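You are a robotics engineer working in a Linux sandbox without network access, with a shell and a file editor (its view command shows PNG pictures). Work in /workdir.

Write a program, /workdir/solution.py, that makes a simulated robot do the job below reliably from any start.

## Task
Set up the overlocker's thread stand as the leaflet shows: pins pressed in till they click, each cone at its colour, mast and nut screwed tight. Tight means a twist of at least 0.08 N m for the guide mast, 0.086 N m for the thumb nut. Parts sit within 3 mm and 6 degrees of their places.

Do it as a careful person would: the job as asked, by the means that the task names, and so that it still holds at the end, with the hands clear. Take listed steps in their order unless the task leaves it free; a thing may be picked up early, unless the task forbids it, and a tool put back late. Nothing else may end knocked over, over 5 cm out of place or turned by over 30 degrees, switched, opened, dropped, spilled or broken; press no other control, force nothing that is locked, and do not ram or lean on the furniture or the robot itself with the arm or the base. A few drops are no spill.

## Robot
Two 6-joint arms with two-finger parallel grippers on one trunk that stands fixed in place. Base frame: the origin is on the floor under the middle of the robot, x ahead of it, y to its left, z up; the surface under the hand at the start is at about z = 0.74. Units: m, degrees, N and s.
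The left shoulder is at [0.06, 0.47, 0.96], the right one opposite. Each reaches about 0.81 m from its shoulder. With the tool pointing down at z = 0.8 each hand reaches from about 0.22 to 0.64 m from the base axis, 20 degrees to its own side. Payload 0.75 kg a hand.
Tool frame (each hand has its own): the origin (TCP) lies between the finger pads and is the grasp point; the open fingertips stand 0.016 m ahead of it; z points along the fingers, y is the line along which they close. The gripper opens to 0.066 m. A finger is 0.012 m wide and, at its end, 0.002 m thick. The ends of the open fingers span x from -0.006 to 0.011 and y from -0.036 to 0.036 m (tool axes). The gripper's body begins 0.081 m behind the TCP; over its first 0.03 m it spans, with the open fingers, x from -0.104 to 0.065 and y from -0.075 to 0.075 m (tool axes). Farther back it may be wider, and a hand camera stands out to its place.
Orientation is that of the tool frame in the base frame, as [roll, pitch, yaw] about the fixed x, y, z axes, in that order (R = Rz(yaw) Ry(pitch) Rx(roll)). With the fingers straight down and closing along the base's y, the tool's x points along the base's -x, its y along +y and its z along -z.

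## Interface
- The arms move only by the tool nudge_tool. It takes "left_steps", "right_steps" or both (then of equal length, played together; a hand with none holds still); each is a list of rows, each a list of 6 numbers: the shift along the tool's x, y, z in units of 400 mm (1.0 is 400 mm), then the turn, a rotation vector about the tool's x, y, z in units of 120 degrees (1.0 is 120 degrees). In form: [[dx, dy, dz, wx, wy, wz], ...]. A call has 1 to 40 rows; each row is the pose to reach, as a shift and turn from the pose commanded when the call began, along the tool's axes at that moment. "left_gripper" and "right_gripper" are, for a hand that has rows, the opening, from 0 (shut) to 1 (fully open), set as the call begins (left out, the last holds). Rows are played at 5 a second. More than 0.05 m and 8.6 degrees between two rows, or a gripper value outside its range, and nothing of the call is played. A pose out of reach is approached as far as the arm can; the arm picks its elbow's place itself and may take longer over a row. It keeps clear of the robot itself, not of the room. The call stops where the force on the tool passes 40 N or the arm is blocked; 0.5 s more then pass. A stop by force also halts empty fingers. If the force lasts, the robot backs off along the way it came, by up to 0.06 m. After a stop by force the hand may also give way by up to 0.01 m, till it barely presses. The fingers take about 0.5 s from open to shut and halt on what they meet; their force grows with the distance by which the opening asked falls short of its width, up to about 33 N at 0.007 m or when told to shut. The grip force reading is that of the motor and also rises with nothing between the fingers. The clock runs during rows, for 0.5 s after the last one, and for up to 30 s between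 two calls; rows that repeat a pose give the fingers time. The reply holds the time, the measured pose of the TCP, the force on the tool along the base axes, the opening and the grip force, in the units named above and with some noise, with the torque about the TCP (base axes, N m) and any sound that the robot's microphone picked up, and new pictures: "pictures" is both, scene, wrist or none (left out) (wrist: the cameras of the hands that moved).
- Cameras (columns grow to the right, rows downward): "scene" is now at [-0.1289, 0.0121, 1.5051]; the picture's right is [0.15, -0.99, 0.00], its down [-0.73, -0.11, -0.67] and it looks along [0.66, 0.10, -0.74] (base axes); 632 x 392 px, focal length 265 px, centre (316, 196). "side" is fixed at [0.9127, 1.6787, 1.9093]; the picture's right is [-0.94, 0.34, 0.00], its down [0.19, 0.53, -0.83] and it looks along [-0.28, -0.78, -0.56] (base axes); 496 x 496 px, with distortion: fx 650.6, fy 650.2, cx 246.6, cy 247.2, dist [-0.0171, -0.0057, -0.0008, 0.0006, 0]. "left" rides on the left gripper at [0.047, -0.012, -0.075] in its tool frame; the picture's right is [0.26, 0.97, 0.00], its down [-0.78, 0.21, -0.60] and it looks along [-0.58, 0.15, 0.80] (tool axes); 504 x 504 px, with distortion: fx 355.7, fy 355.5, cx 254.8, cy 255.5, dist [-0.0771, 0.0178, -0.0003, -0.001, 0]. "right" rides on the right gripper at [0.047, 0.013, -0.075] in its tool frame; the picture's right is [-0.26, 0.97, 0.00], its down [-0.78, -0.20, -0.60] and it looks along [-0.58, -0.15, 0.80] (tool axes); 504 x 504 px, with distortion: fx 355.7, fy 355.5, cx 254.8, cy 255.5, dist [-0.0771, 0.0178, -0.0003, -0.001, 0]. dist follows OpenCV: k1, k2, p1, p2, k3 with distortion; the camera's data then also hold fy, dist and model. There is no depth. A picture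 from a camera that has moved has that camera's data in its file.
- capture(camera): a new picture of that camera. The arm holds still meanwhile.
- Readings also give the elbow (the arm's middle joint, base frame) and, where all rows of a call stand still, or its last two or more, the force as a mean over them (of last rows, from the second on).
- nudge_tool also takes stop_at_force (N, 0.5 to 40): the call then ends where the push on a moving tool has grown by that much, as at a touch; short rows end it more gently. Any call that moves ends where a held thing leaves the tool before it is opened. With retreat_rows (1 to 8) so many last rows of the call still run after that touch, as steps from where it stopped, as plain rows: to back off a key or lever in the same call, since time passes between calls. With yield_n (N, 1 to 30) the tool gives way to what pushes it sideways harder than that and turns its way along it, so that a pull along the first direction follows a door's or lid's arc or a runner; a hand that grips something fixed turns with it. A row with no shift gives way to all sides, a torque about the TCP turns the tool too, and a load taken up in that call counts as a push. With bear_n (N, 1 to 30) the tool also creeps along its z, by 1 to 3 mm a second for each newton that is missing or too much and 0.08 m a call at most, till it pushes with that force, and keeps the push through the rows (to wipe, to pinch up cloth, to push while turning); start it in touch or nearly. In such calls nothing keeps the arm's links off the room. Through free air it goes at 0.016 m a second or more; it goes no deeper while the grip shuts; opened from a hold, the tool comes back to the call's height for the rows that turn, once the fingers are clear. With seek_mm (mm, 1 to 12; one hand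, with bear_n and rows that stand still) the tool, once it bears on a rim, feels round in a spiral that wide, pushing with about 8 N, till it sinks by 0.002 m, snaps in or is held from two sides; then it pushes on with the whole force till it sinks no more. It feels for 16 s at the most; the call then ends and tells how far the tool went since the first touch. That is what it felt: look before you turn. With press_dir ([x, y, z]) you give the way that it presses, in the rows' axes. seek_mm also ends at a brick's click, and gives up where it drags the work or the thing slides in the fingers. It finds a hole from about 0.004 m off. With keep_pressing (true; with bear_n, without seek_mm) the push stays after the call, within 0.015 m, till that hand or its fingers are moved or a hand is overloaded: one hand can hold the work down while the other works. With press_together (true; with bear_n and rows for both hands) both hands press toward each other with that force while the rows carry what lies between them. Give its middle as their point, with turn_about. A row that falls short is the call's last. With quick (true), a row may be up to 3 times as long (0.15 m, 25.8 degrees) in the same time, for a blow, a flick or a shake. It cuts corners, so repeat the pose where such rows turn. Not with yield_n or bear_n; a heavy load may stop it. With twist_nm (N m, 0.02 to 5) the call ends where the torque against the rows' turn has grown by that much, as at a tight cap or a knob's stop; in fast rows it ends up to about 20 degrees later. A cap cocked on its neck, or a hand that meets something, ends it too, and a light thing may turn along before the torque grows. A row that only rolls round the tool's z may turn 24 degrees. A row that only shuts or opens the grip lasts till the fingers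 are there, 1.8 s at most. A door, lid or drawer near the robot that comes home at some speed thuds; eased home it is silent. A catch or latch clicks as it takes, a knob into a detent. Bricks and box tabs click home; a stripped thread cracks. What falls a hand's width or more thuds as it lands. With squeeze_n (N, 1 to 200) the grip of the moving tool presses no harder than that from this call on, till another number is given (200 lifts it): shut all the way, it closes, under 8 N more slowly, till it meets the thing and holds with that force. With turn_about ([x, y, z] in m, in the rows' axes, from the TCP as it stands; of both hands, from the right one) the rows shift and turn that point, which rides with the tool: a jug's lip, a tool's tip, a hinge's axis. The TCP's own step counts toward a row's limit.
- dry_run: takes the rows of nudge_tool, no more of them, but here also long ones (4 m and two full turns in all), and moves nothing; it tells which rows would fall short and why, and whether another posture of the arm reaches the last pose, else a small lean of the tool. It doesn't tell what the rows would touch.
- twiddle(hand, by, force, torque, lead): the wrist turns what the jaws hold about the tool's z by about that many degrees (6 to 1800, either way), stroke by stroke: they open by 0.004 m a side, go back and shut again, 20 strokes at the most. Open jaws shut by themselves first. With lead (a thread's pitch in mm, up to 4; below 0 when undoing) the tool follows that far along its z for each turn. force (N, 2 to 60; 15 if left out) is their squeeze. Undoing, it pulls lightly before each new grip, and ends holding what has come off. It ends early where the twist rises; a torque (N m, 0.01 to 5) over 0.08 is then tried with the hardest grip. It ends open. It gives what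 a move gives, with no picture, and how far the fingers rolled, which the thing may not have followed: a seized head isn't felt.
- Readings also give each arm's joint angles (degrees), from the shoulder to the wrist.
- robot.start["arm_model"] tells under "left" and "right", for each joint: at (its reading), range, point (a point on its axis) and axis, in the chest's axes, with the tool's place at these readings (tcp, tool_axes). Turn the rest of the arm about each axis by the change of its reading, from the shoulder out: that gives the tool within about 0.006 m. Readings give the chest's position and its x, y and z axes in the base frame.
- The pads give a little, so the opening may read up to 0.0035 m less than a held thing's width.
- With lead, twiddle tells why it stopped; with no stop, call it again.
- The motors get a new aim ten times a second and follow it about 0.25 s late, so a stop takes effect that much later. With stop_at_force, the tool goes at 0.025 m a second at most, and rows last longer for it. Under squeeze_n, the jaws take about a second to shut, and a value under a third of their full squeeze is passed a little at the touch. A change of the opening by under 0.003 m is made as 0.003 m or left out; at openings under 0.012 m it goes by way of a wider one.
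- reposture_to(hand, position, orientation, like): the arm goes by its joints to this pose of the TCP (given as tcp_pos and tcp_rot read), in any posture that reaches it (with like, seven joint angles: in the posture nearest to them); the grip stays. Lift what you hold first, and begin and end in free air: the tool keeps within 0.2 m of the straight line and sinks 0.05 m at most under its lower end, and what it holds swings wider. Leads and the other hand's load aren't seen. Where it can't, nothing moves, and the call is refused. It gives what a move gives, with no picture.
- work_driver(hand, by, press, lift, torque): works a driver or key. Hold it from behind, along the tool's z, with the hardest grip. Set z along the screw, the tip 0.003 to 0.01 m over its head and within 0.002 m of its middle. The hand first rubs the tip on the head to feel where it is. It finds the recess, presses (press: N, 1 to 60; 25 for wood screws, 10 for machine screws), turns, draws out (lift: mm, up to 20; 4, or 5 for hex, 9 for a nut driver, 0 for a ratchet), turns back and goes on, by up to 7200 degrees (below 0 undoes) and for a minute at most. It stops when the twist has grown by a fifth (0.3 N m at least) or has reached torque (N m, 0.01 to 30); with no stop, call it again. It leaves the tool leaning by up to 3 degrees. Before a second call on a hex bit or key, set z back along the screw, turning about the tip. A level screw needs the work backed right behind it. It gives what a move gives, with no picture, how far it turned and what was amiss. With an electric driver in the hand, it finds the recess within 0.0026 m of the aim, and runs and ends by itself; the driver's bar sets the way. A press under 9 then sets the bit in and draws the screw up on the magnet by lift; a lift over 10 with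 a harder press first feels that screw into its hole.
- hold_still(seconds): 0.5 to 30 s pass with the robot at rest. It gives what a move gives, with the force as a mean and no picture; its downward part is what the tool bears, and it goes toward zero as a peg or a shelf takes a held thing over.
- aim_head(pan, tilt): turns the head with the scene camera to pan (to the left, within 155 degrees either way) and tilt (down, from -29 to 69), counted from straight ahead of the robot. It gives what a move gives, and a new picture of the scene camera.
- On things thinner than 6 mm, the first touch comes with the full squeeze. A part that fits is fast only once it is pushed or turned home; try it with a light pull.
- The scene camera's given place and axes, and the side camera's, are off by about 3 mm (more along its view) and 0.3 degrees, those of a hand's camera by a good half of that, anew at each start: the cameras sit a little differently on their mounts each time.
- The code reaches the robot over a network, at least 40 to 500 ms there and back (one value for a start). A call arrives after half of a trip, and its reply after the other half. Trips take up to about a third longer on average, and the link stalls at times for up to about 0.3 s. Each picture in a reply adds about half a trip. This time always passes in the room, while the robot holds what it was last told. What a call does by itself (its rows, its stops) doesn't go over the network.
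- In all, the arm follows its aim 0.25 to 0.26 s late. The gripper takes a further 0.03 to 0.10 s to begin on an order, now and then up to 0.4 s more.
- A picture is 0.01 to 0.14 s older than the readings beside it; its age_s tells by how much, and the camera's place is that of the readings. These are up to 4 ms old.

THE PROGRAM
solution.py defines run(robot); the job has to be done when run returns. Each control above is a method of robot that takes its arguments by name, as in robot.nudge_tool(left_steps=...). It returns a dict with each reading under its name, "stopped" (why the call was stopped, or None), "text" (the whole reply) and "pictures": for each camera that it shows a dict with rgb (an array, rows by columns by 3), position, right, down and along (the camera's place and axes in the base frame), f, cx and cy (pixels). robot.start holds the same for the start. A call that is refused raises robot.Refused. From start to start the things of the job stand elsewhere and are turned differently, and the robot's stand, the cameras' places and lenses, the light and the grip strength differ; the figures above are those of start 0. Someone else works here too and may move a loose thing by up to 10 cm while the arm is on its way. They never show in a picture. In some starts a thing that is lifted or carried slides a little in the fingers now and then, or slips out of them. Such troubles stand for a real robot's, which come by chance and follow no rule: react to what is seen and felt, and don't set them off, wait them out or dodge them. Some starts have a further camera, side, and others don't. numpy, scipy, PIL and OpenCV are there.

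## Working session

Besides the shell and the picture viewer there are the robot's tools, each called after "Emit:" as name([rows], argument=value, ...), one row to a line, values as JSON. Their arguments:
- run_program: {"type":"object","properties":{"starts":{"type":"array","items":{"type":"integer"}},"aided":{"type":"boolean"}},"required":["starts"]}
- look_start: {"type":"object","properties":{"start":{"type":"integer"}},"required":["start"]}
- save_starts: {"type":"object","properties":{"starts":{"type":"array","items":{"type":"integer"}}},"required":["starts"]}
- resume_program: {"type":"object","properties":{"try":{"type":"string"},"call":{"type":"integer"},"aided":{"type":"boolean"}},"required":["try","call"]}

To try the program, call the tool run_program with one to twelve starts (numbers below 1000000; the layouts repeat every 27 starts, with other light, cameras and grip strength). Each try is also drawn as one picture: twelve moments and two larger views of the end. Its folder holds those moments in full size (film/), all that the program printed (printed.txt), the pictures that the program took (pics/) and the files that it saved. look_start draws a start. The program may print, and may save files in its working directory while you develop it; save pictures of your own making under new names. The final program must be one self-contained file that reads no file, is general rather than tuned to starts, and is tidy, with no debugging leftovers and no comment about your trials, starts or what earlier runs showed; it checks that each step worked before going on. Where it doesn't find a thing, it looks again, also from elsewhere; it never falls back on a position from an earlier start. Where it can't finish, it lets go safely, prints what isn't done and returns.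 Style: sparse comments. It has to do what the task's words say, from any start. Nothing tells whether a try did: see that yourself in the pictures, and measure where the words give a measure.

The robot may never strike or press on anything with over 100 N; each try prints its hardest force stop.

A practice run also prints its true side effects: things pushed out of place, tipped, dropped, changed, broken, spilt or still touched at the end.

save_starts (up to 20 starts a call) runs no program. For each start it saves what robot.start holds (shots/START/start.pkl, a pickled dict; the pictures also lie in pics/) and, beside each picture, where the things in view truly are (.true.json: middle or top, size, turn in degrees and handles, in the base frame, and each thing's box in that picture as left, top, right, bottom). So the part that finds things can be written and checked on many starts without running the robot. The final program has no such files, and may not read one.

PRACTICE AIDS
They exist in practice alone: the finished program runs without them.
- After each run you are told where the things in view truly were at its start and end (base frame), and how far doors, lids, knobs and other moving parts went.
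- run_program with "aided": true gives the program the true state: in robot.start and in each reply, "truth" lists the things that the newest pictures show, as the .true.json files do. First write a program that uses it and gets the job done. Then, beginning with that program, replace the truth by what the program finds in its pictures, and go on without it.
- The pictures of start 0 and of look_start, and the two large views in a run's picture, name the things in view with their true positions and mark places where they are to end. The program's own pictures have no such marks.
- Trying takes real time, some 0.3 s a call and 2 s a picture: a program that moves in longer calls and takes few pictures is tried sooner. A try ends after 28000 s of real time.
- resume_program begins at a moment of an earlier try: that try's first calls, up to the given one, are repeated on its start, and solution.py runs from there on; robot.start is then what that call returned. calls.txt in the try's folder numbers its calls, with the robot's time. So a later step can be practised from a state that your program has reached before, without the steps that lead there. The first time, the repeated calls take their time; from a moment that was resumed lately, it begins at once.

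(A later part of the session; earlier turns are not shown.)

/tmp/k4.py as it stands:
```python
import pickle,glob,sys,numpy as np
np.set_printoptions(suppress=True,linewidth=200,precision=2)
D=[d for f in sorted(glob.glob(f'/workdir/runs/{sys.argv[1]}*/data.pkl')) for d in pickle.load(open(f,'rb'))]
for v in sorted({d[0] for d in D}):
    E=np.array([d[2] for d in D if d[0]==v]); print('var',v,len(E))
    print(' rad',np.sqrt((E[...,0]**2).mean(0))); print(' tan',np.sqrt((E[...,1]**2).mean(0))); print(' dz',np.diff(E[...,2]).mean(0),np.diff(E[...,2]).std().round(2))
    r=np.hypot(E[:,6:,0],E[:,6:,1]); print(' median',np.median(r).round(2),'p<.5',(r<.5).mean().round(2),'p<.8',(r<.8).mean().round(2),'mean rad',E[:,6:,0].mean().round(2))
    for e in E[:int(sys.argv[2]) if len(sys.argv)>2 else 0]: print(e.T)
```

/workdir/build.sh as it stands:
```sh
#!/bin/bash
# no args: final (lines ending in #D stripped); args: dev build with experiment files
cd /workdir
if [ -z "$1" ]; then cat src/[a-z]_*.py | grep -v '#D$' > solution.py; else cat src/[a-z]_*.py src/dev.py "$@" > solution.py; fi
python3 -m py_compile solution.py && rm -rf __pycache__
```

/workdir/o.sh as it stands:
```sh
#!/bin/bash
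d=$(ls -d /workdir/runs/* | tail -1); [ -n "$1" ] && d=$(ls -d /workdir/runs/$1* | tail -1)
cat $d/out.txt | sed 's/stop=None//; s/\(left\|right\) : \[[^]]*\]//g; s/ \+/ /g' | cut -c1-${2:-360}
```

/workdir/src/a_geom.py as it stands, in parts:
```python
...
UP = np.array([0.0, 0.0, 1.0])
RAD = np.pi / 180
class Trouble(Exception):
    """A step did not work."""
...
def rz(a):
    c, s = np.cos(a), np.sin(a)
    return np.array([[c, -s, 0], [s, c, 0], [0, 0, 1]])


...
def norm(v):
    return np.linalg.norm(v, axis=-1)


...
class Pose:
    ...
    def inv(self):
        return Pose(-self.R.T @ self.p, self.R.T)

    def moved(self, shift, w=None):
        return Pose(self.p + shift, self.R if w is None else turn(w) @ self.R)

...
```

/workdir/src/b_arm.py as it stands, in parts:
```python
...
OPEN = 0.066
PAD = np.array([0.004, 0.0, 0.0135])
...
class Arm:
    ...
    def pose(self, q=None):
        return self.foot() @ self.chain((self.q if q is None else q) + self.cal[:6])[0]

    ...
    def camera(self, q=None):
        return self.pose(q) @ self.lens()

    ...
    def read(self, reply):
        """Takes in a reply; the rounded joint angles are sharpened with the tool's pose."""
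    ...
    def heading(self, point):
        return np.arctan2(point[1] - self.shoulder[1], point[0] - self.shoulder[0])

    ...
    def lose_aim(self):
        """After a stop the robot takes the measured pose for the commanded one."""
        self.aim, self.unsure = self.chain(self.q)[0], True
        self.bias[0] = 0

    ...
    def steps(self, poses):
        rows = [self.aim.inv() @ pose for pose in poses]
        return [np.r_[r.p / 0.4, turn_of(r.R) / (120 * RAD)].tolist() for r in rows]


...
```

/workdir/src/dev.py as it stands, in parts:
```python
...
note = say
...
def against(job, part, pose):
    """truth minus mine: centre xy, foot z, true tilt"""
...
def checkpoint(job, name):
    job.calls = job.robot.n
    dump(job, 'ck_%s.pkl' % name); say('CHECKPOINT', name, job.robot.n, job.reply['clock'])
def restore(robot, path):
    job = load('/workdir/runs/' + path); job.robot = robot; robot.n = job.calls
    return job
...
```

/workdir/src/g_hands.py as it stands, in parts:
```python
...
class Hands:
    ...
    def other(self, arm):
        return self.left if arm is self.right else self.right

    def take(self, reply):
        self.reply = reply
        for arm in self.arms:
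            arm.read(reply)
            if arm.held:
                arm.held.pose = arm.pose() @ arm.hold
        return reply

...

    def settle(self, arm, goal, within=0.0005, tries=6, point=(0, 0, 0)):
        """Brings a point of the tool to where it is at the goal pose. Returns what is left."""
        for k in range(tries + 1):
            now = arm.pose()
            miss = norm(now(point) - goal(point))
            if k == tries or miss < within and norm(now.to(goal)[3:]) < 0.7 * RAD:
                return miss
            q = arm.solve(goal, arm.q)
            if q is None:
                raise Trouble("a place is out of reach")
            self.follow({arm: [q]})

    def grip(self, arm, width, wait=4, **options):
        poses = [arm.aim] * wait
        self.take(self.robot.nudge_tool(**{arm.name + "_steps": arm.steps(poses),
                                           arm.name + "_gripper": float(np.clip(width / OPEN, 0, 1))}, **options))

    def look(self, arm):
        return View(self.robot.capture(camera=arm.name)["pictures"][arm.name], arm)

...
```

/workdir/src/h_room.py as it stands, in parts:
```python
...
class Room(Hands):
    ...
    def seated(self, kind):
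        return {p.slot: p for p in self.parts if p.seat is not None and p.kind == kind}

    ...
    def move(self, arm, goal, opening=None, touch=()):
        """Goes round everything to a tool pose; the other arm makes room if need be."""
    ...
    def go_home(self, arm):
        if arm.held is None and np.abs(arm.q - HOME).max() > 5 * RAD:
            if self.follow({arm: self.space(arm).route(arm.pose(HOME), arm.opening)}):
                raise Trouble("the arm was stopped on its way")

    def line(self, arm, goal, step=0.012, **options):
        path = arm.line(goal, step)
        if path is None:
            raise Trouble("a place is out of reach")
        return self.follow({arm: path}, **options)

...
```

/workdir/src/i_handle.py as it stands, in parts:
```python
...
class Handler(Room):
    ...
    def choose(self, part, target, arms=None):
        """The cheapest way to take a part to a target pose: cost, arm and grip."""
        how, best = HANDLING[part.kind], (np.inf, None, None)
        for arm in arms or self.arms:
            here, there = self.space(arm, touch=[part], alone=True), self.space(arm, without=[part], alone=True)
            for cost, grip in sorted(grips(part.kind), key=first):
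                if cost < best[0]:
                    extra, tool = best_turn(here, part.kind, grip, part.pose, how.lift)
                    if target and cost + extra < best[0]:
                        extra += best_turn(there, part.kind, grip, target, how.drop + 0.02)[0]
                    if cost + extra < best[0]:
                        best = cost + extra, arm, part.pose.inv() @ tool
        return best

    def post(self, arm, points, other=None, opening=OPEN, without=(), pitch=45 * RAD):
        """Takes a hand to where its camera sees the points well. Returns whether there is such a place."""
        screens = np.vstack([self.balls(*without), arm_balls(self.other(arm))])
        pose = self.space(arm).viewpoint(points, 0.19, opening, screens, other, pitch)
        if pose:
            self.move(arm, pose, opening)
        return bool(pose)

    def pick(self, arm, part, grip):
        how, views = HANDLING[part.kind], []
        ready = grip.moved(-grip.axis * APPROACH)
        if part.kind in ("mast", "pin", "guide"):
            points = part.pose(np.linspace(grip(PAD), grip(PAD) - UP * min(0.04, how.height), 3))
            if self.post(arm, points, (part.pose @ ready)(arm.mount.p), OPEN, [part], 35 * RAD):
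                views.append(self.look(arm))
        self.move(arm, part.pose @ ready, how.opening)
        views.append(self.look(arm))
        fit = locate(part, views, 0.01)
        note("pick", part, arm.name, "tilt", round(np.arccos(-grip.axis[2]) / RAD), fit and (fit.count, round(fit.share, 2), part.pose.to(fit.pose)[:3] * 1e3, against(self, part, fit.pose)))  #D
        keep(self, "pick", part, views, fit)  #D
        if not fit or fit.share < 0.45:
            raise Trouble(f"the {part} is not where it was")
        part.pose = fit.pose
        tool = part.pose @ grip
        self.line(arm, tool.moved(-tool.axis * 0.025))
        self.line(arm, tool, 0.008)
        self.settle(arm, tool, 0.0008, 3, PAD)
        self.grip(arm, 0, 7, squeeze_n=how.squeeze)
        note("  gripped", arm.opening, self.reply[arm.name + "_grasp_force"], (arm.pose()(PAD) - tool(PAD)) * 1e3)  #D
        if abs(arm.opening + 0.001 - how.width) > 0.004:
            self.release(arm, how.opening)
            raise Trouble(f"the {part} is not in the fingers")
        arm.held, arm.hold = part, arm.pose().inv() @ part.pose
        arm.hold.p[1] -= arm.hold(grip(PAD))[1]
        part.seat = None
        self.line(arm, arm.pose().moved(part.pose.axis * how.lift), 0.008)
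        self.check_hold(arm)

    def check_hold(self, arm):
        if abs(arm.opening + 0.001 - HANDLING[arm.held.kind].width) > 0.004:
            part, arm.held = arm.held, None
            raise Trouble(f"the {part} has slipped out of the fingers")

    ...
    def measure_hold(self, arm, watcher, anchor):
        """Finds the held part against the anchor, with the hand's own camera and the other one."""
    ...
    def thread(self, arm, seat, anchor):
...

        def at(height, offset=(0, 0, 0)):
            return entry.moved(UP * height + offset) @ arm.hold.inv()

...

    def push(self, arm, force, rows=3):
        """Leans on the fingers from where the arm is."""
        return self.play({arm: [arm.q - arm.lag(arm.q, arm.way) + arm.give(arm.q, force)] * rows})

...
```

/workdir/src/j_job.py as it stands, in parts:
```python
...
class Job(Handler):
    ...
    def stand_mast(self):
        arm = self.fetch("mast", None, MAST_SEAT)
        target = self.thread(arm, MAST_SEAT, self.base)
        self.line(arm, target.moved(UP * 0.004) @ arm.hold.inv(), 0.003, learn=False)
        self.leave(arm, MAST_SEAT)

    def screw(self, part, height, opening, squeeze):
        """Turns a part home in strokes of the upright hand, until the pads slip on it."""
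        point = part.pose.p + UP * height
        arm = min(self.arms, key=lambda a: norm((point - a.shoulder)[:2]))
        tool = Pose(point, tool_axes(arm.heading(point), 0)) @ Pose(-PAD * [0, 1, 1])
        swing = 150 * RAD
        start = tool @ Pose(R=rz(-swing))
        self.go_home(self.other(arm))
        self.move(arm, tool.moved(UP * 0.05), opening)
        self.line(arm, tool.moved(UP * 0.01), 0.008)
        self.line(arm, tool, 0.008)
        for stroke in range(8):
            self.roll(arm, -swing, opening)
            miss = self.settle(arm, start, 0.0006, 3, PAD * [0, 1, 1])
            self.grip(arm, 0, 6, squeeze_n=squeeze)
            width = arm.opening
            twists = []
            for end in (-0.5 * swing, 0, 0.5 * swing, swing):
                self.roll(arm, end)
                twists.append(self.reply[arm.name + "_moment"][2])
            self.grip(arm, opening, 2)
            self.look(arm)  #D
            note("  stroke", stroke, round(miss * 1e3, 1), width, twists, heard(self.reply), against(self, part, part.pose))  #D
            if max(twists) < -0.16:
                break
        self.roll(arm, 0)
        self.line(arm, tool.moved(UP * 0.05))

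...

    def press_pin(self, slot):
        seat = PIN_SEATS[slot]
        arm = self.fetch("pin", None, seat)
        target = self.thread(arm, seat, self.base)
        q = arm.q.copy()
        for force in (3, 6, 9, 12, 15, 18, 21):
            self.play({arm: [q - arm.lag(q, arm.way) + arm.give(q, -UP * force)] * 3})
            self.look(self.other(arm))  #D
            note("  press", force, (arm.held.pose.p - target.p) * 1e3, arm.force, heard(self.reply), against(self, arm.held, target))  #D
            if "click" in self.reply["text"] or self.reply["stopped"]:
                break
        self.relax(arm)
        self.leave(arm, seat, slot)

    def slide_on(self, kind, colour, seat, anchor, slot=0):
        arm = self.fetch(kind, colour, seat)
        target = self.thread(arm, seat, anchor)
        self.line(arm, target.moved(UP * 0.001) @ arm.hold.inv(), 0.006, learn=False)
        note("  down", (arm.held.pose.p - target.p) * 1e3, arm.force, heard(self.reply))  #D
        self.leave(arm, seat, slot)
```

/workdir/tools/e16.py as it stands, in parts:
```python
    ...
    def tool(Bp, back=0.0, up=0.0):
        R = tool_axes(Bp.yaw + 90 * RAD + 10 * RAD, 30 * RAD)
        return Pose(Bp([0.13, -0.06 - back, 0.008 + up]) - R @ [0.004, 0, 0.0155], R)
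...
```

Emit:
run_program(starts=[9,3,19], aided=true)

```text
start 9: the program ran to its end; ended at 0 s after 0 calls; force stops 0; side effects: none; picture: runs/026_start9/film.png
truly, at the start (base frame, m): stand base middle [0.542, 0.031, 0.756], turned -83.0 degrees; cone holder middle [0.347, 0.198, 0.757], turned -145.0 degrees; overlock cone middle [0.697, -0.258, 0.792], turned 100.0 degrees; cone holder middle [0.344, 0.0, 0.757], turned -110.0 degrees; overlock cone middle [0.47, -0.213, 0.792], turned -68.0 degrees; cone holder middle [0.386, -0.101, 0.757], turned 59.0 degrees; overlock cone middle [0.399, -0.37, 0.792], turned -133.0 degrees; cone holder middle [0.363, -0.232, 0.757], turned 156.0 degrees; overlock cone middle [0.588, -0.269, 0.792], turned -177.0 degrees; thread guide middle [0.323, 0.386, 0.746], turned 98.0 degrees; spool pin middle [0.654, 0.437, 0.791], turned -102.0 degrees; spool pin middle [0.646, 0.398, 0.791], turned -102.0 degrees; spool pin middle [0.637, 0.358, 0.791], turned -102.0 degrees; spool pin middle [0.629, 0.319, 0.791], turned -102.0 degrees; guide mast middle [0.619, 0.272, 0.858], turned -102.0 degrees; thumb nut middle [0.306, -0.111, 0.75], turned -54.0 degrees
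truly, at the end (base frame, m): stand base middle [0.542, 0.031, 0.756], turned -83.0 degrees; cone holder middle [0.347, 0.198, 0.757], turned -145.0 degrees; overlock cone middle [0.697, -0.258, 0.792], turned 100.0 degrees; cone holder middle [0.344, 0.0, 0.757], turned -110.0 degrees; overlock cone middle [0.47, -0.213, 0.792], turned -68.0 degrees; cone holder middle [0.386, -0.101, 0.757], turned 59.0 degrees; overlock cone middle [0.399, -0.37, 0.792], turned -133.0 degrees; cone holder middle [0.363, -0.232, 0.757], turned 156.0 degrees; overlock cone middle [0.588, -0.269, 0.792], turned -177.0 degrees; thread guide middle [0.323, 0.386, 0.746], turned 98.0 degrees; spool pin middle [0.654, 0.437, 0.791], turned -102.0 degrees; spool pin middle [0.646, 0.398, 0.791], turned -102.0 degrees; spool pin middle [0.637, 0.358, 0.791], turned -102.0 degrees; spool pin middle [0.629, 0.319, 0.791], turned -102.0 degrees; guide mast middle [0.619, 0.272, 0.858], turned -102.0 degrees; thumb nut middle [0.306, -0.111, 0.75], turned -54.0 degrees
EXC

start 3: the program ran to its end; ended at 326 s after 258 calls; force stops 0; side effects: none; picture: runs/026_start3/film.png
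truly, at the start (base frame, m): stand base middle [0.539, -0.063, 0.756], turned 9.0 degrees; cone holder middle [0.326, 0.114, 0.757], turned -89.0 degrees; overlock cone middle [0.59, -0.354, 0.792], turned 111.0 degrees; cone holder middle [0.324, -0.019, 0.757], turned -161.0 degrees; overlock cone middle [0.448, -0.266, 0.792], turned 163.0 degrees; cone holder middle [0.329, -0.158, 0.757], turned 95.0 degrees; overlock cone middle [0.441, -0.416, 0.792], turned -177.0 degrees; cone holder middle [0.325, -0.258, 0.757], turned -11.0 degrees; overlock cone middle [0.59, -0.253, 0.792], turned -53.0 degrees; thread guide middle [0.463, 0.215, 0.76], turned -68.0 degrees; spool pin middle [0.61, 0.282, 0.791], turned -85.0 degrees; spool pin middle [0.613, 0.242, 0.791], turned -85.0 degrees; spool pin middle [0.617, 0.203, 0.791], turned -85.0 degrees; spool pin middle [0.62, 0.163, 0.791], turned -85.0 degrees; guide mast middle [0.625, 0.115, 0.858], turned -85.0 degrees; thumb nut middle [0.349, -0.462, 0.75], turned -126.0 degrees
truly, at the end (base frame, m): stand base middle [0.539, -0.063, 0.756], turned 9.0 degrees; cone holder middle [0.326, 0.114, 0.757], turned -89.0 degrees; overlock cone middle [0.59, -0.354, 0.792], turned 111.0 degrees; cone holder middle [0.324, -0.019, 0.757], turned -161.0 degrees; overlock cone middle [0.448, -0.266, 0.792], turned 163.0 degrees; cone holder middle [0.329, -0.158, 0.757], turned 95.0 degrees; overlock cone middle [0.441, -0.416, 0.792], turned -177.0 degrees; cone holder middle [0.325, -0.258, 0.757], turned -11.0 degrees; overlock cone middle [0.59, -0.253, 0.792], turned -53.0 degrees; thread guide middle [0.463, 0.215, 0.76], turned -68.0 degrees; spool pin middle [0.61, 0.282, 0.791], turned -85.0 degrees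; spool pin middle [0.613, 0.242, 0.791], turned -85.0 degrees; spool pin middle [0.617, 0.203, 0.791], turned -85.0 degrees; spool pin middle [0.62, 0.163, 0.791], turned -85.0 degrees; guide mast middle [0.625, 0.115, 0.858], turned -85.0 degrees; thumb nut middle [0.349, -0.462, 0.75], turned -126.0 degrees

start 19: the program ran to its end; ended at 395 s after 258 calls; force stops 0; side effects: none; picture: runs/026_start19/film.png
truly, at the start (base frame, m): stand base middle [0.597, -0.082, 0.756], turned 94.0 degrees; cone holder middle [0.29, 0.076, 0.757], turned 74.0 degrees; overlock cone middle [0.592, -0.507, 0.792], turned 164.0 degrees; cone holder middle [0.408, -0.023, 0.757], turned -96.0 degrees; overlock cone middle [0.441, -0.261, 0.792], turned 38.0 degrees; cone holder middle [0.377, -0.116, 0.757], turned -87.0 degrees; overlock cone middle [0.42, -0.449, 0.792], turned -87.0 degrees; cone holder middle [0.473, -0.128, 0.757], turned 70.0 degrees; overlock cone middle [0.576, -0.351, 0.792], turned -124.0 degrees; thread guide middle [0.383, 0.293, 0.756], turned -57.0 degrees; spool pin middle [0.571, 0.325, 0.791], turned -76.0 degrees; spool pin middle [0.581, 0.286, 0.791], turned -76.0 degrees; spool pin middle [0.591, 0.247, 0.791], turned -76.0 degrees; spool pin middle [0.601, 0.209, 0.791], turned -76.0 degrees; guide mast middle [0.613, 0.162, 0.858], turned -76.0 degrees; thumb nut middle [0.427, -0.335, 0.75], turned 14.0 degrees
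truly, at the end (base frame, m): stand base middle [0.597, -0.082, 0.756], turned 94.0 degrees; cone holder middle [0.29, 0.076, 0.757], turned 74.0 degrees; overlock cone middle [0.592, -0.507, 0.792], turned 164.0 degrees; cone holder middle [0.408, -0.023, 0.757], turned -96.0 degrees; overlock cone middle [0.441, -0.261, 0.792], turned 38.0 degrees; cone holder middle [0.377, -0.116, 0.757], turned -87.0 degrees; overlock cone middle [0.42, -0.449, 0.792], turned -87.0 degrees; cone holder middle [0.473, -0.128, 0.757], turned 70.0 degrees; overlock cone middle [0.576, -0.351, 0.792], turned -124.0 degrees; thread guide middle [0.383, 0.293, 0.756], turned -57.0 degrees; spool pin middle [0.571, 0.325, 0.791], turned -76.0 degrees; spool pin middle [0.581, 0.286, 0.791], turned -76.0 degrees; spool pin middle [0.591, 0.247, 0.791], turned -76.0 degrees; spool pin middle [0.601, 0.209, 0.791], turned -76.0 degrees; guide mast middle [0.613, 0.162, 0.858], turned -76.0 degrees; guide rest middle [0.441, 0.25, 0.746], turned -91.0 degrees
```

```bash
cd /workdir && python3 /tmp/k4.py 026 2
```

```text
var 0 16
 rad [0.42 0.47 0.62 0.56 0.78 0.74 0.7  0.79 0.57 0.53 0.56 0.51 0.7 ]
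 tan [0.84 0.82 0.72 0.56 0.57 0.59 0.46 0.51 0.5  0.54 0.52 0.43 0.4 ]
 dz [-1.09 -1.55 -1.01 -1.37 -1.26 -1.58 -1.06 -1.47 -1.16 -0.88 -1.59 -1.06] 0.73
 median 0.58 p<.5 0.42 p<.8 0.69 mean rad 0.01
[[ 0.02 -0.48 -0.6   0.16 -0.08  0.37  0.87  0.22 -0.57 -0.61 -0.86 -0.43  0.15]
 [-0.31 -0.12 -0.25  0.15  0.08  0.1   0.34  0.57  0.8   0.31  0.25  0.26  0.36]
 [12.22 11.36 10.38  8.7   7.51  6.49  5.26  4.56  2.79  1.15  0.95 -1.38 -2.47]]
[[-0.58 -0.77 -0.78 -0.05  1.05  1.15  0.47  0.55  0.17 -0.4   0.06  0.35 -1.03]
 [ 0.69 -0.64 -0.72 -1.22 -1.21  0.5   0.94  1.31  0.44  0.18 -0.25 -0.04 -0.01]
 [12.48 11.23  8.92  8.94  8.14  7.01  5.63  5.29  3.63  2.28  1.02  0.15 -1.85]]
var 1 16
 rad [0.4  0.49 0.3  0.56 0.49 0.43 0.4  0.53 0.42 0.51 0.71 0.67 0.55]
 tan [0.36 0.42 0.39 0.44 0.37 0.28 0.28 0.3  0.39 0.49 0.3  0.37 0.4 ]
 dz [-1.24 -1.07 -1.43 -1.26 -1.22 -1.19 -1.35 -1.02 -1.07 -1.45 -1.33 -1.25] 0.63
 median 0.54 p<.5 0.46 p<.8 0.79 mean rad -0.1
[[ 0.2   0.86  0.27 -0.05 -0.37 -0.09  0.23 -0.26 -0.49 -0.14 -0.06 -0.06 -0.02]
 [-0.43 -0.33  0.46 -0.31 -0.14 -0.12  0.2   0.05  0.08  0.19  0.2   0.12  0.31]
 [12.28 11.04  9.72  8.48  7.01  5.69  4.38  3.4   1.97  0.31 -0.89 -1.36 -2.61]]
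[[ 0.27  0.15  0.61  0.21 -0.1  -0.69 -0.48 -0.64 -0.44 -0.13  1.14  0.86  0.83]
 [ 0.77  1.02 -0.06 -0.16 -0.04 -0.01 -0.17 -0.13 -0.09 -0.22  0.1   0.08  0.21]
 [13.38 11.99 11.5   9.86  9.14  7.37  6.31  4.08  3.2   2.52  1.29 -0.4  -1.28]]
var 2 16
 rad [0.62 0.55 0.7  0.57 0.94 0.84 0.66 0.85 0.86 1.03 0.72 0.8  0.72]
 tan [0.49 0.75 0.87 0.59 0.88 0.78 0.67 0.64 0.81 0.73 0.69 0.54 0.49]
 dz [-1.01 -1.73 -1.29 -0.51 -1.66 -1.31 -1.17 -0.77 -1.02 -1.57 -1.25 -1.07] 1.12
 median 0.85 p<.5 0.2 p<.8 0.46 mean rad -0.06
[[ 1.5   0.28 -0.03 -0.03 -0.77  2.01  0.96  0.45  0.55  0.03 -0.29 -0.75 -1.04]
 [ 0.23  0.44  2.3  -1.37  2.58 -0.94 -1.44  0.83  0.91 -0.87  0.4  -1.36  0.21]
 [13.17 10.56 10.41  9.83  6.61  7.06  6.17  4.74  4.04  3.    1.79 -0.34 -1.67]]
[[-1.12 -1.13  1.06  1.33  1.25 -0.3   0.11 -2.03 -2.12 -2.3  -0.02  0.64  0.38]
 [-0.33 -0.23  0.56  0.61  0.53  0.67  0.45 -0.72 -0.84 -0.04 -0.07  0.09  0.22]
 [11.52 12.95 10.45  8.8   8.95  6.05  5.64  2.3   1.82  0.17  1.02  1.35  1.15]]
var 3 16
 rad [0.41 0.37 0.6  0.47 0.47 0.42 0.53 0.67 0.5  0.52 0.38 0.6  0.39]
 tan [0.46 0.35 0.35 0.44 0.34 0.33 0.25 0.31 0.45 0.39 0.45 0.36 0.3 ]
 dz [-2.04 -2.26 -1.84 -2.26 -1.77 -1.96 -2.26 -1.9  -1.96 -2.05 -1.73 -2.09] 0.67
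 median 0.52 p<.5 0.46 p<.8 0.85 mean rad 0.02
[[  0.09   0.62   0.42   0.29  -0.35   0.04   0.59  -0.26  -0.47   0.53   0.41   0.06  -0.68]
 [  0.34  -0.19  -0.88  -0.96  -0.3    0.4    0.52   0.46  -0.05  -0.11  -0.15  -0.28  -0.21]
 [ 11.93   9.32   7.88   6.71   3.98   2.42   0.55  -1.95  -4.12  -5.35  -7.45 -10.28 -12.47]]
[[  0.07   0.35  -0.5    0.12   0.09   0.34   0.37   0.     0.56  -0.54  -0.28  -0.32  -0.  ]
 [  0.46  -0.37  -0.21  -0.07  -0.11  -0.12   0.11   0.14   0.37  -0.13  -0.34  -0.47   0.5 ]
 [ 11.7   10.1    7.51   5.42   3.55   2.03   0.11  -2.14  -3.66  -5.89  -7.6   -9.38 -11.52]]
```

```bash
cd /workdir
tail -8 runs/023_start25/calls.txt; ls runs/023_start25/film runs/023_start25/pics | tail -30; ./o.sh 016 200 | tail -32
```

```text
137 274.2 s nudge_tool
138 275.8 s nudge_tool
139 277.4 s nudge_tool
140 278.9 s nudge_tool
141 281.1 s nudge_tool
142 283.0 s nudge_tool
143 285.0 s nudge_tool
144 286.8 s nudge_tool
038_right.json
038_right.png
041_left.json
041_left.png
044_left.json
044_left.png
060_left.json
060_left.png
061_right.json
061_right.png
064_left.json
064_left.png
065_right.json
065_right.png
083_left.json
083_left.png
085_right.json
085_right.png
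095_left.json
095_left.png
113_left.json
113_left.png
126_left.json
126_left.png
139_left.json
139_left.png
151_left.json
151_left.png
164_left.json
164_left.png
open [462.43 91.22 957.93] q5 -150.1 Mz 0.03 0.0366 None [([0.459, 0.092, 0.872], [0.76, 0.984], 0, 22.0)]
back [462.05 91.4 955.81] q5 149.3 Mz 0.03 0.0366 None [([0.459, 0.092, 0.872], [0.76, 0.984], 0, 22.0)]
shut [460.66 90.59 955.74] q5 149.7 Mz -0.01 0.018 None [([0.459, 0.092, 0.872], [0.76, 0.984], 0, 22.0)]
 roll [459.65 90.92 955.55] q5 90.5 Mz 0.07 0.018 None [([0.459, 0.092, 0.872], [0.76, 0.984], 0, -37.0)]
 roll [459.5 91.73 955.43] q5 30.7 Mz 0.06 0.018 None [([0.459, 0.092, 0.872], [0.76, 0.984], 0, -97.0)]
 roll [460.12 92.3 955.16] q5 -29.6 Mz 0.04 0.018 None [([0.459, 0.092, 0.872], [0.76, 0.984], 0, -157.0)]
 roll [460.89 92.13 955.12] q5 -89.3 Mz 0.06 0.018 None [([0.459, 0.092, 0.872], [0.76, 0.984], 0, 143.0)]
 roll [461.09 91.24 954.72] q5 -149.4 Mz 0.05 0.018 None [([0.459, 0.092, 0.872], [0.76, 0.984], 0, 83.0)]
open [461.86 91.65 955.04] q5 -149.8 Mz 0.05 0.036 None [([0.459, 0.092, 0.872], [0.76, 0.984], 0, 83.0)]
back [462.74 89.99 955.51] q5 149.1 Mz 0.02 0.036 None [([0.459, 0.092, 0.872], [0.76, 0.984], 0, 83.0)]
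shut [460.65 89.39 955.46] q5 149.6 Mz -0.04 0.0183 None [([0.459, 0.092, 0.872], [0.76, 0.984], 0, 83.0)]
 roll [459.24 89.64 955.04] q5 90.4 Mz 0.04 0.0183 None [([0.459, 0.092, 0.871], [0.759, 0.983], 0, 24.0)]
 roll [459.08 91.91 954.82] q5 30.3 Mz 0.08 0.0183 None [([0.46, 0.092, 0.871], [0.759, 0.983], 0, -36.0)]
 roll [460.92 93.49 954.66] q5 -29.9 Mz -0.01 0.0183 None [([0.46, 0.092, 0.871], [0.759, 0.983], 0, -96.0)]
 roll [461.66 93. 954.51] q5 -89.5 Mz 0.08 0.0183 None [([0.459, 0.092, 0.871], [0.759, 0.983], 0, -155.0)]
 roll [462.13 91.33 954.19] q5 -149.7 Mz 0.03 0.0183 None [([0.459, 0.092, 0.871], [0.759, 0.983], 0, 144.0)]
open [462.17 91.28 954.28] q5 -150.3 Mz -0.02 0.0363 None [([0.459, 0.092, 0.871], [0.759, 0.983], 0, 144.0)]
back [462.27 90.95 954.74] q5 149.5 Mz -0.02 0.0363 None [([0.459, 0.092, 0.871], [0.759, 0.983], 0, 144.0)]
shut [460.84 89.9 954.44] q5 149.8 Mz -0.03 0.0183 None [([0.459, 0.092, 0.871], [0.759, 0.983], 0, 144.0)]
 roll [459.6 90.25 954.46] q5 90.8 Mz 0.01 0.0183 None [([0.459, 0.092, 0.871], [0.759, 0.983], 0, 85.0)]
 roll [459.21 91.38 954.14] q5 30.8 Mz 0.07 0.0183 None [([0.459, 0.091, 0.87], [0.758, 0.982], 0, 24.0)]
 roll [460.13 92.52 953.89] q5 -29.0 Mz 0.06 0.0183 None [([0.459, 0.091, 0.87], [0.758, 0.982], 0, -35.0)]
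 roll [459.1 89.86 953.7 ] q5 -88.1 Mz 0.34 0.018 None [([0.459, 0.092, 0.87], [0.758, 0.982], 0, -51.0)]
 roll [461.4 91.51 953.21] q5 -148.5 Mz 0.21 0.018 None [([0.459, 0.092, 0.87], [0.758, 0.982], 0, -51.0)]
open [461.48 91.29 953.52] q5 -149.6 Mz 0.02 0.036 None [([0.459, 0.092, 0.87], [0.758, 0.982], 0, -51.0)]
back [462.55 90.21 955.3 ] q5 148.9 Mz 0.0 0.036 None [([0.459, 0.092, 0.87], [0.758, 0.982], 0, -51.0)]
shut [461.32 89.41 955.07] q5 149.4 Mz -0.05 0.0186 None [([0.459, 0.092, 0.87], [0.758, 0.982], 0, -51.0)]
 roll [459. 89.43 954.28] q5 91.5 Mz 0.36 0.0183 None [([0.459, 0.092, 0.87], [0.758, 0.982], 0, -51.0)]
 roll [461.91 91.06 953.8 ] q5 31.0 Mz 0.26 0.0183 None [([0.459, 0.092, 0.87], [0.758, 0.982], 0, -51.0)]
 roll [460.83 88.95 953.05] q5 -29.0 Mz 0.25 0.018 None [([0.459, 0.092, 0.87], [0.758, 0.982], 0, -51.0)]
 roll [458.29 88.38 950.61] q5 -88.4 Mz 0.37 0.0177 None [([0.46, 0.092, 0.87], [0.758, 0.982], 0, -51.0)]
 roll [461.46 91.24 950.4 ] q5 -148.8 Mz 0.29 0.0174 None [([0.459, 0.091, 0.87], [0.758, 0.982], 0, -51.0)]
```

View /workdir/runs/023_start25/film.png

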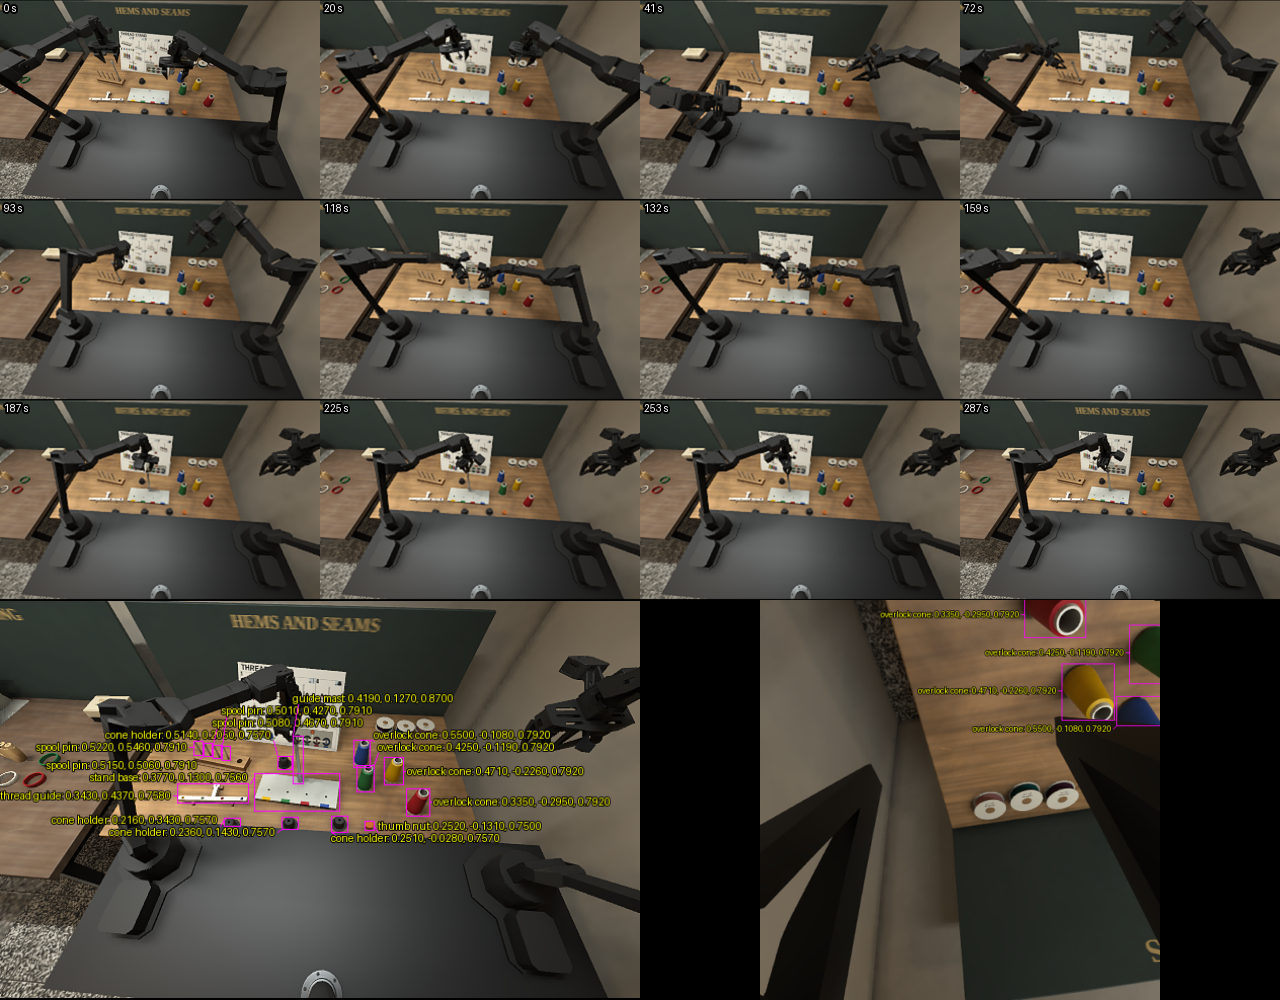

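```bash
cd /workdir && python3 - <<'E'
p='src/g_hands.py'; s=open(p).read()
a=s.index('    def settle('); b=s.index('    def grip(')
s=s[:a]+'''    def shift(self, arm, by, rows=2):
        """Moves the commanded pose without turning it."""
        aim = arm.aim.moved(by)
        stopped = self.take(self.robot.nudge_tool(**{arm.name + "_steps": arm.steps([aim] * rows)}))["stopped"]
        arm.aim = aim
        if stopped:
            arm.lose_aim()
            raise Trouble("the hand was stopped")

    def creep(self, arm, point, goal, way, beyond=0.0):
        """Leads a point of the tool along a way to the goal, in short steps that each undo the drift of the last.

        It then goes on for the distance beyond without steering. Returns how far the point is past the goal."""
        waist, led = -arm.side * arm.way[0], (arm.pose()(point) - goal) @ way
        while True:
            miss = goal - arm.pose()(point)
            ahead = miss @ way
            note("      creep", miss * 1e3, round(led * 1e3, 1))  #D
            if ahead + beyond < 0.0007 or led > beyond + 0.0025:
                return -ahead
            step = min(ahead + beyond + 0.0003, 0.002)
            by, drift = way * step, miss - way * ahead
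            if ahead > 0.0007 or not beyond:
                by += 0.6 * drift
                across = rz(arm.heading(goal))[:, 1]
                if by @ across * waist < -0.0002:
                    waist = -waist
                    by += across * waist * 0.0015
            self.shift(arm, by)
            led = step + (-ahead if ahead > 0.003 else led)

'''+s[b:]
open(p,'w').write(s)

p='src/i_handle.py'; s=open(p).read()
s=s.replace('''        self.line(arm, tool.moved(-tool.axis * 0.025))
        self.line(arm, tool, 0.008)
        self.settle(arm, tool, 0.0008, 3, PAD)
''','''        self.close_in(arm, tool)
''')
s=s.replace('''    def check_hold(''','''    def close_in(self, arm, tool, point=PAD):
        for back in (0.022, 0.009):
            self.line(arm, tool.moved(-tool.axis * back), 0.008)
        self.creep(arm, point, tool(point), tool.axis)

    def check_hold(''')
a=s.index('        def at(height'); b=s.index('    def push(')
s=s[:a]+'''        def over(*heights):
            for height in heights:
                self.line(arm, entry.moved(UP * height) @ arm.hold.inv(), 0.008)

        points = entry.p + np.outer([-0.005, 0.005, 0.015], UP)
        watcher = self.other(arm)
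        watcher = watcher if self.post(watcher, points, arm.camera().p, OPEN, [part, anchor, *self.seated("pin").values()], 30 * RAD) else None
        self.measure_hold(arm, watcher, anchor)
        for attempt in range(8):
            over(0.009)
            self.measure_hold(arm, watcher, anchor)
            if part.pose.lean < 2 * RAD:
                offset = np.r_[self.rng.normal(0, 0.0003 * (attempt // 2), 2), 0]
                depth = self.creep(arm, arm.hold.p, entry.p + offset, -UP, 0.004)
                self.check_hold(arm)
                note("  try", attempt, (part.pose.p - entry.p) * 1e3, arm.force)  #D
                if depth > 0.0027:
                    return target
                self.line(arm, arm.pose().moved(UP * 0.016), 0.008)
                self.measure_hold(arm, watcher, anchor)
            over(0.02)
        raise Trouble(f"the {part} won't go into its place")

'''+s[b:]
s=s.replace("how.drop + 0.02)\n        entry","how.drop + 0.022)\n        entry")
open(p,'w').write(s)

p='src/j_job.py'; s=open(p).read()
a=s.index('        swing = 150'); b=s.index('    def press_pin(')
s=s[:a]+'''        pivot, swing = PAD * [0, 1, 1], 150 * RAD
        self.go_home(self.other(arm))
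        self.move(arm, tool.moved(UP * 0.022), OPEN, [part])
        for stroke in range(10):
            self.roll(arm, -swing, 24 * RAD, **{arm.name + "_gripper": opening / OPEN})
            miss = arm.pose()(pivot) - point
            if norm(miss[:2]) > 0.0018 or abs(miss[2]) > 0.002:
                self.close_in(arm, tool @ Pose(R=rz(-swing)), pivot)
            self.grip(arm, 0, 6, squeeze_n=squeeze)
            width = arm.opening
            stopped = self.roll(arm, swing, 10 * RAD, twist_nm=0.13)
            twist = self.reply[arm.name + "_moment"][2]
            note("  stroke", stroke, miss * 1e3, width, arm.opening, twist, round(arm.q[5] / RAD), (arm.pose()(pivot) - point) * 1e3, stopped)  #D
            self.grip(arm, opening, 2)
            self.look(arm)  #D
            note("    ", against(self, part, part.pose))  #D
            if stopped and twist > 0.15:
                break
        self.line(arm, arm.pose().moved(UP * 0.02))
        self.grip(arm, OPEN, 1)

    def roll(self, arm, angle, step, **options):
        """Rolls the hand about its own axis to an angle of the last joint."""
        by = angle + arm.side * arm.q[5]
        n = int(abs(by) / step) + 1
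        rows = [[0, 0, 0, 0, 0, by * min(k / n, 1) / (120 * RAD)] for k in range(1, n + 2)]
        stopped = self.take(self.robot.nudge_tool(**{arm.name + "_steps": rows}, **options))["stopped"]
        arm.aim = arm.aim @ Pose(R=rz(by))
        if stopped:
            arm.lose_aim()
        return stopped

'''+s[b:]
s=s.replace('''        self.line(arm, target.moved(UP * 0.004) @ arm.hold.inv(), 0.003, learn=False)
''','''        self.shift(arm, UP * (target.p[2] + 0.005 - arm.held.pose.p[2]), 3)
''')
s=s.replace('''        self.line(arm, target.moved(UP * 0.001) @ arm.hold.inv(), 0.006, learn=False)
''','''        self.line(arm, arm.pose().moved(UP * (target.p[2] + 0.001 - arm.held.pose.p[2])), 0.006, learn=False)
''')
open(p,'w').write(s)
E
cat > tools/j2.py <<'E'
def main(robot):
    J = restore(robot, '023_start25/ck_look.pkl')
    J.stand_mast(); checkpoint(J, 'stood')
    J.screw(J.seated('mast')[0], 0.1975, 0.036, 200); checkpoint(J, 'mast')
    for k in range(4):
        J.press_pin(k); checkpoint(J, f'pin{k}')
E
./build.sh tools/j2.py
```

```text
(no output)
```

Emit:
resume_program(try="023_start25", call=31, aided=true)

```text
start 25: the program ran to its end; ended at 605 s after 330 calls; force stops 0; side effects: none; picture: runs/027_start25/film.png
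truly, at the start (base frame, m): stand base middle [0.37, 0.131, 0.756], turned -92.0 degrees; cone holder middle [0.216, 0.343, 0.757], turned 134.0 degrees; overlock cone middle [0.471, -0.226, 0.792], turned -124.0 degrees; cone holder middle [0.514, 0.205, 0.757], turned 18.0 degrees; overlock cone middle [0.425, -0.119, 0.792], turned -96.0 degrees; cone holder middle [0.236, 0.143, 0.757], turned 143.0 degrees; overlock cone middle [0.335, -0.295, 0.792], turned -170.0 degrees; cone holder middle [0.251, -0.028, 0.757], turned -85.0 degrees; overlock cone middle [0.55, -0.108, 0.792], turned 133.0 degrees; thread guide middle [0.343, 0.437, 0.758], turned -87.0 degrees; spool pin middle [0.522, 0.546, 0.791], turned -100.0 degrees; spool pin middle [0.515, 0.506, 0.791], turned -100.0 degrees; spool pin middle [0.508, 0.467, 0.791], turned -100.0 degrees; spool pin middle [0.502, 0.427, 0.791], turned -100.0 degrees; guide mast middle [0.494, 0.38, 0.858], turned -100.0 degrees; thumb nut middle [0.252, -0.131, 0.75], turned 57.0 degrees
truly, at the end (base frame, m): stand base middle [0.37, 0.131, 0.756], turned -92.0 degrees; cone holder middle [0.216, 0.343, 0.757], turned 134.0 degrees; overlock cone middle [0.471, -0.226, 0.792], turned -124.0 degrees; cone holder middle [0.514, 0.205, 0.757], turned 18.0 degrees; overlock cone middle [0.425, -0.119, 0.792], turned -96.0 degrees; cone holder middle [0.236, 0.143, 0.757], turned 143.0 degrees; overlock cone middle [0.335, -0.295, 0.792], turned -170.0 degrees; cone holder middle [0.251, -0.028, 0.757], turned -85.0 degrees; overlock cone middle [0.55, -0.108, 0.792], turned 133.0 degrees; thread guide middle [0.343, 0.437, 0.758], turned -87.0 degrees; spool pin middle [0.355, 0.167, 0.789], turned 175.0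 degrees; spool pin middle [0.353, 0.096, 0.789], turned -107.0 degrees; spool pin middle [0.357, 0.239, 0.789], turned -137.0 degrees; spool pin middle [0.35, 0.024, 0.789], turned 170.0 degrees; guide mast middle [0.412, 0.13, 0.87], turned 134.0 degrees; thumb nut middle [0.252, -0.131, 0.75], turned 57.0 degrees
```

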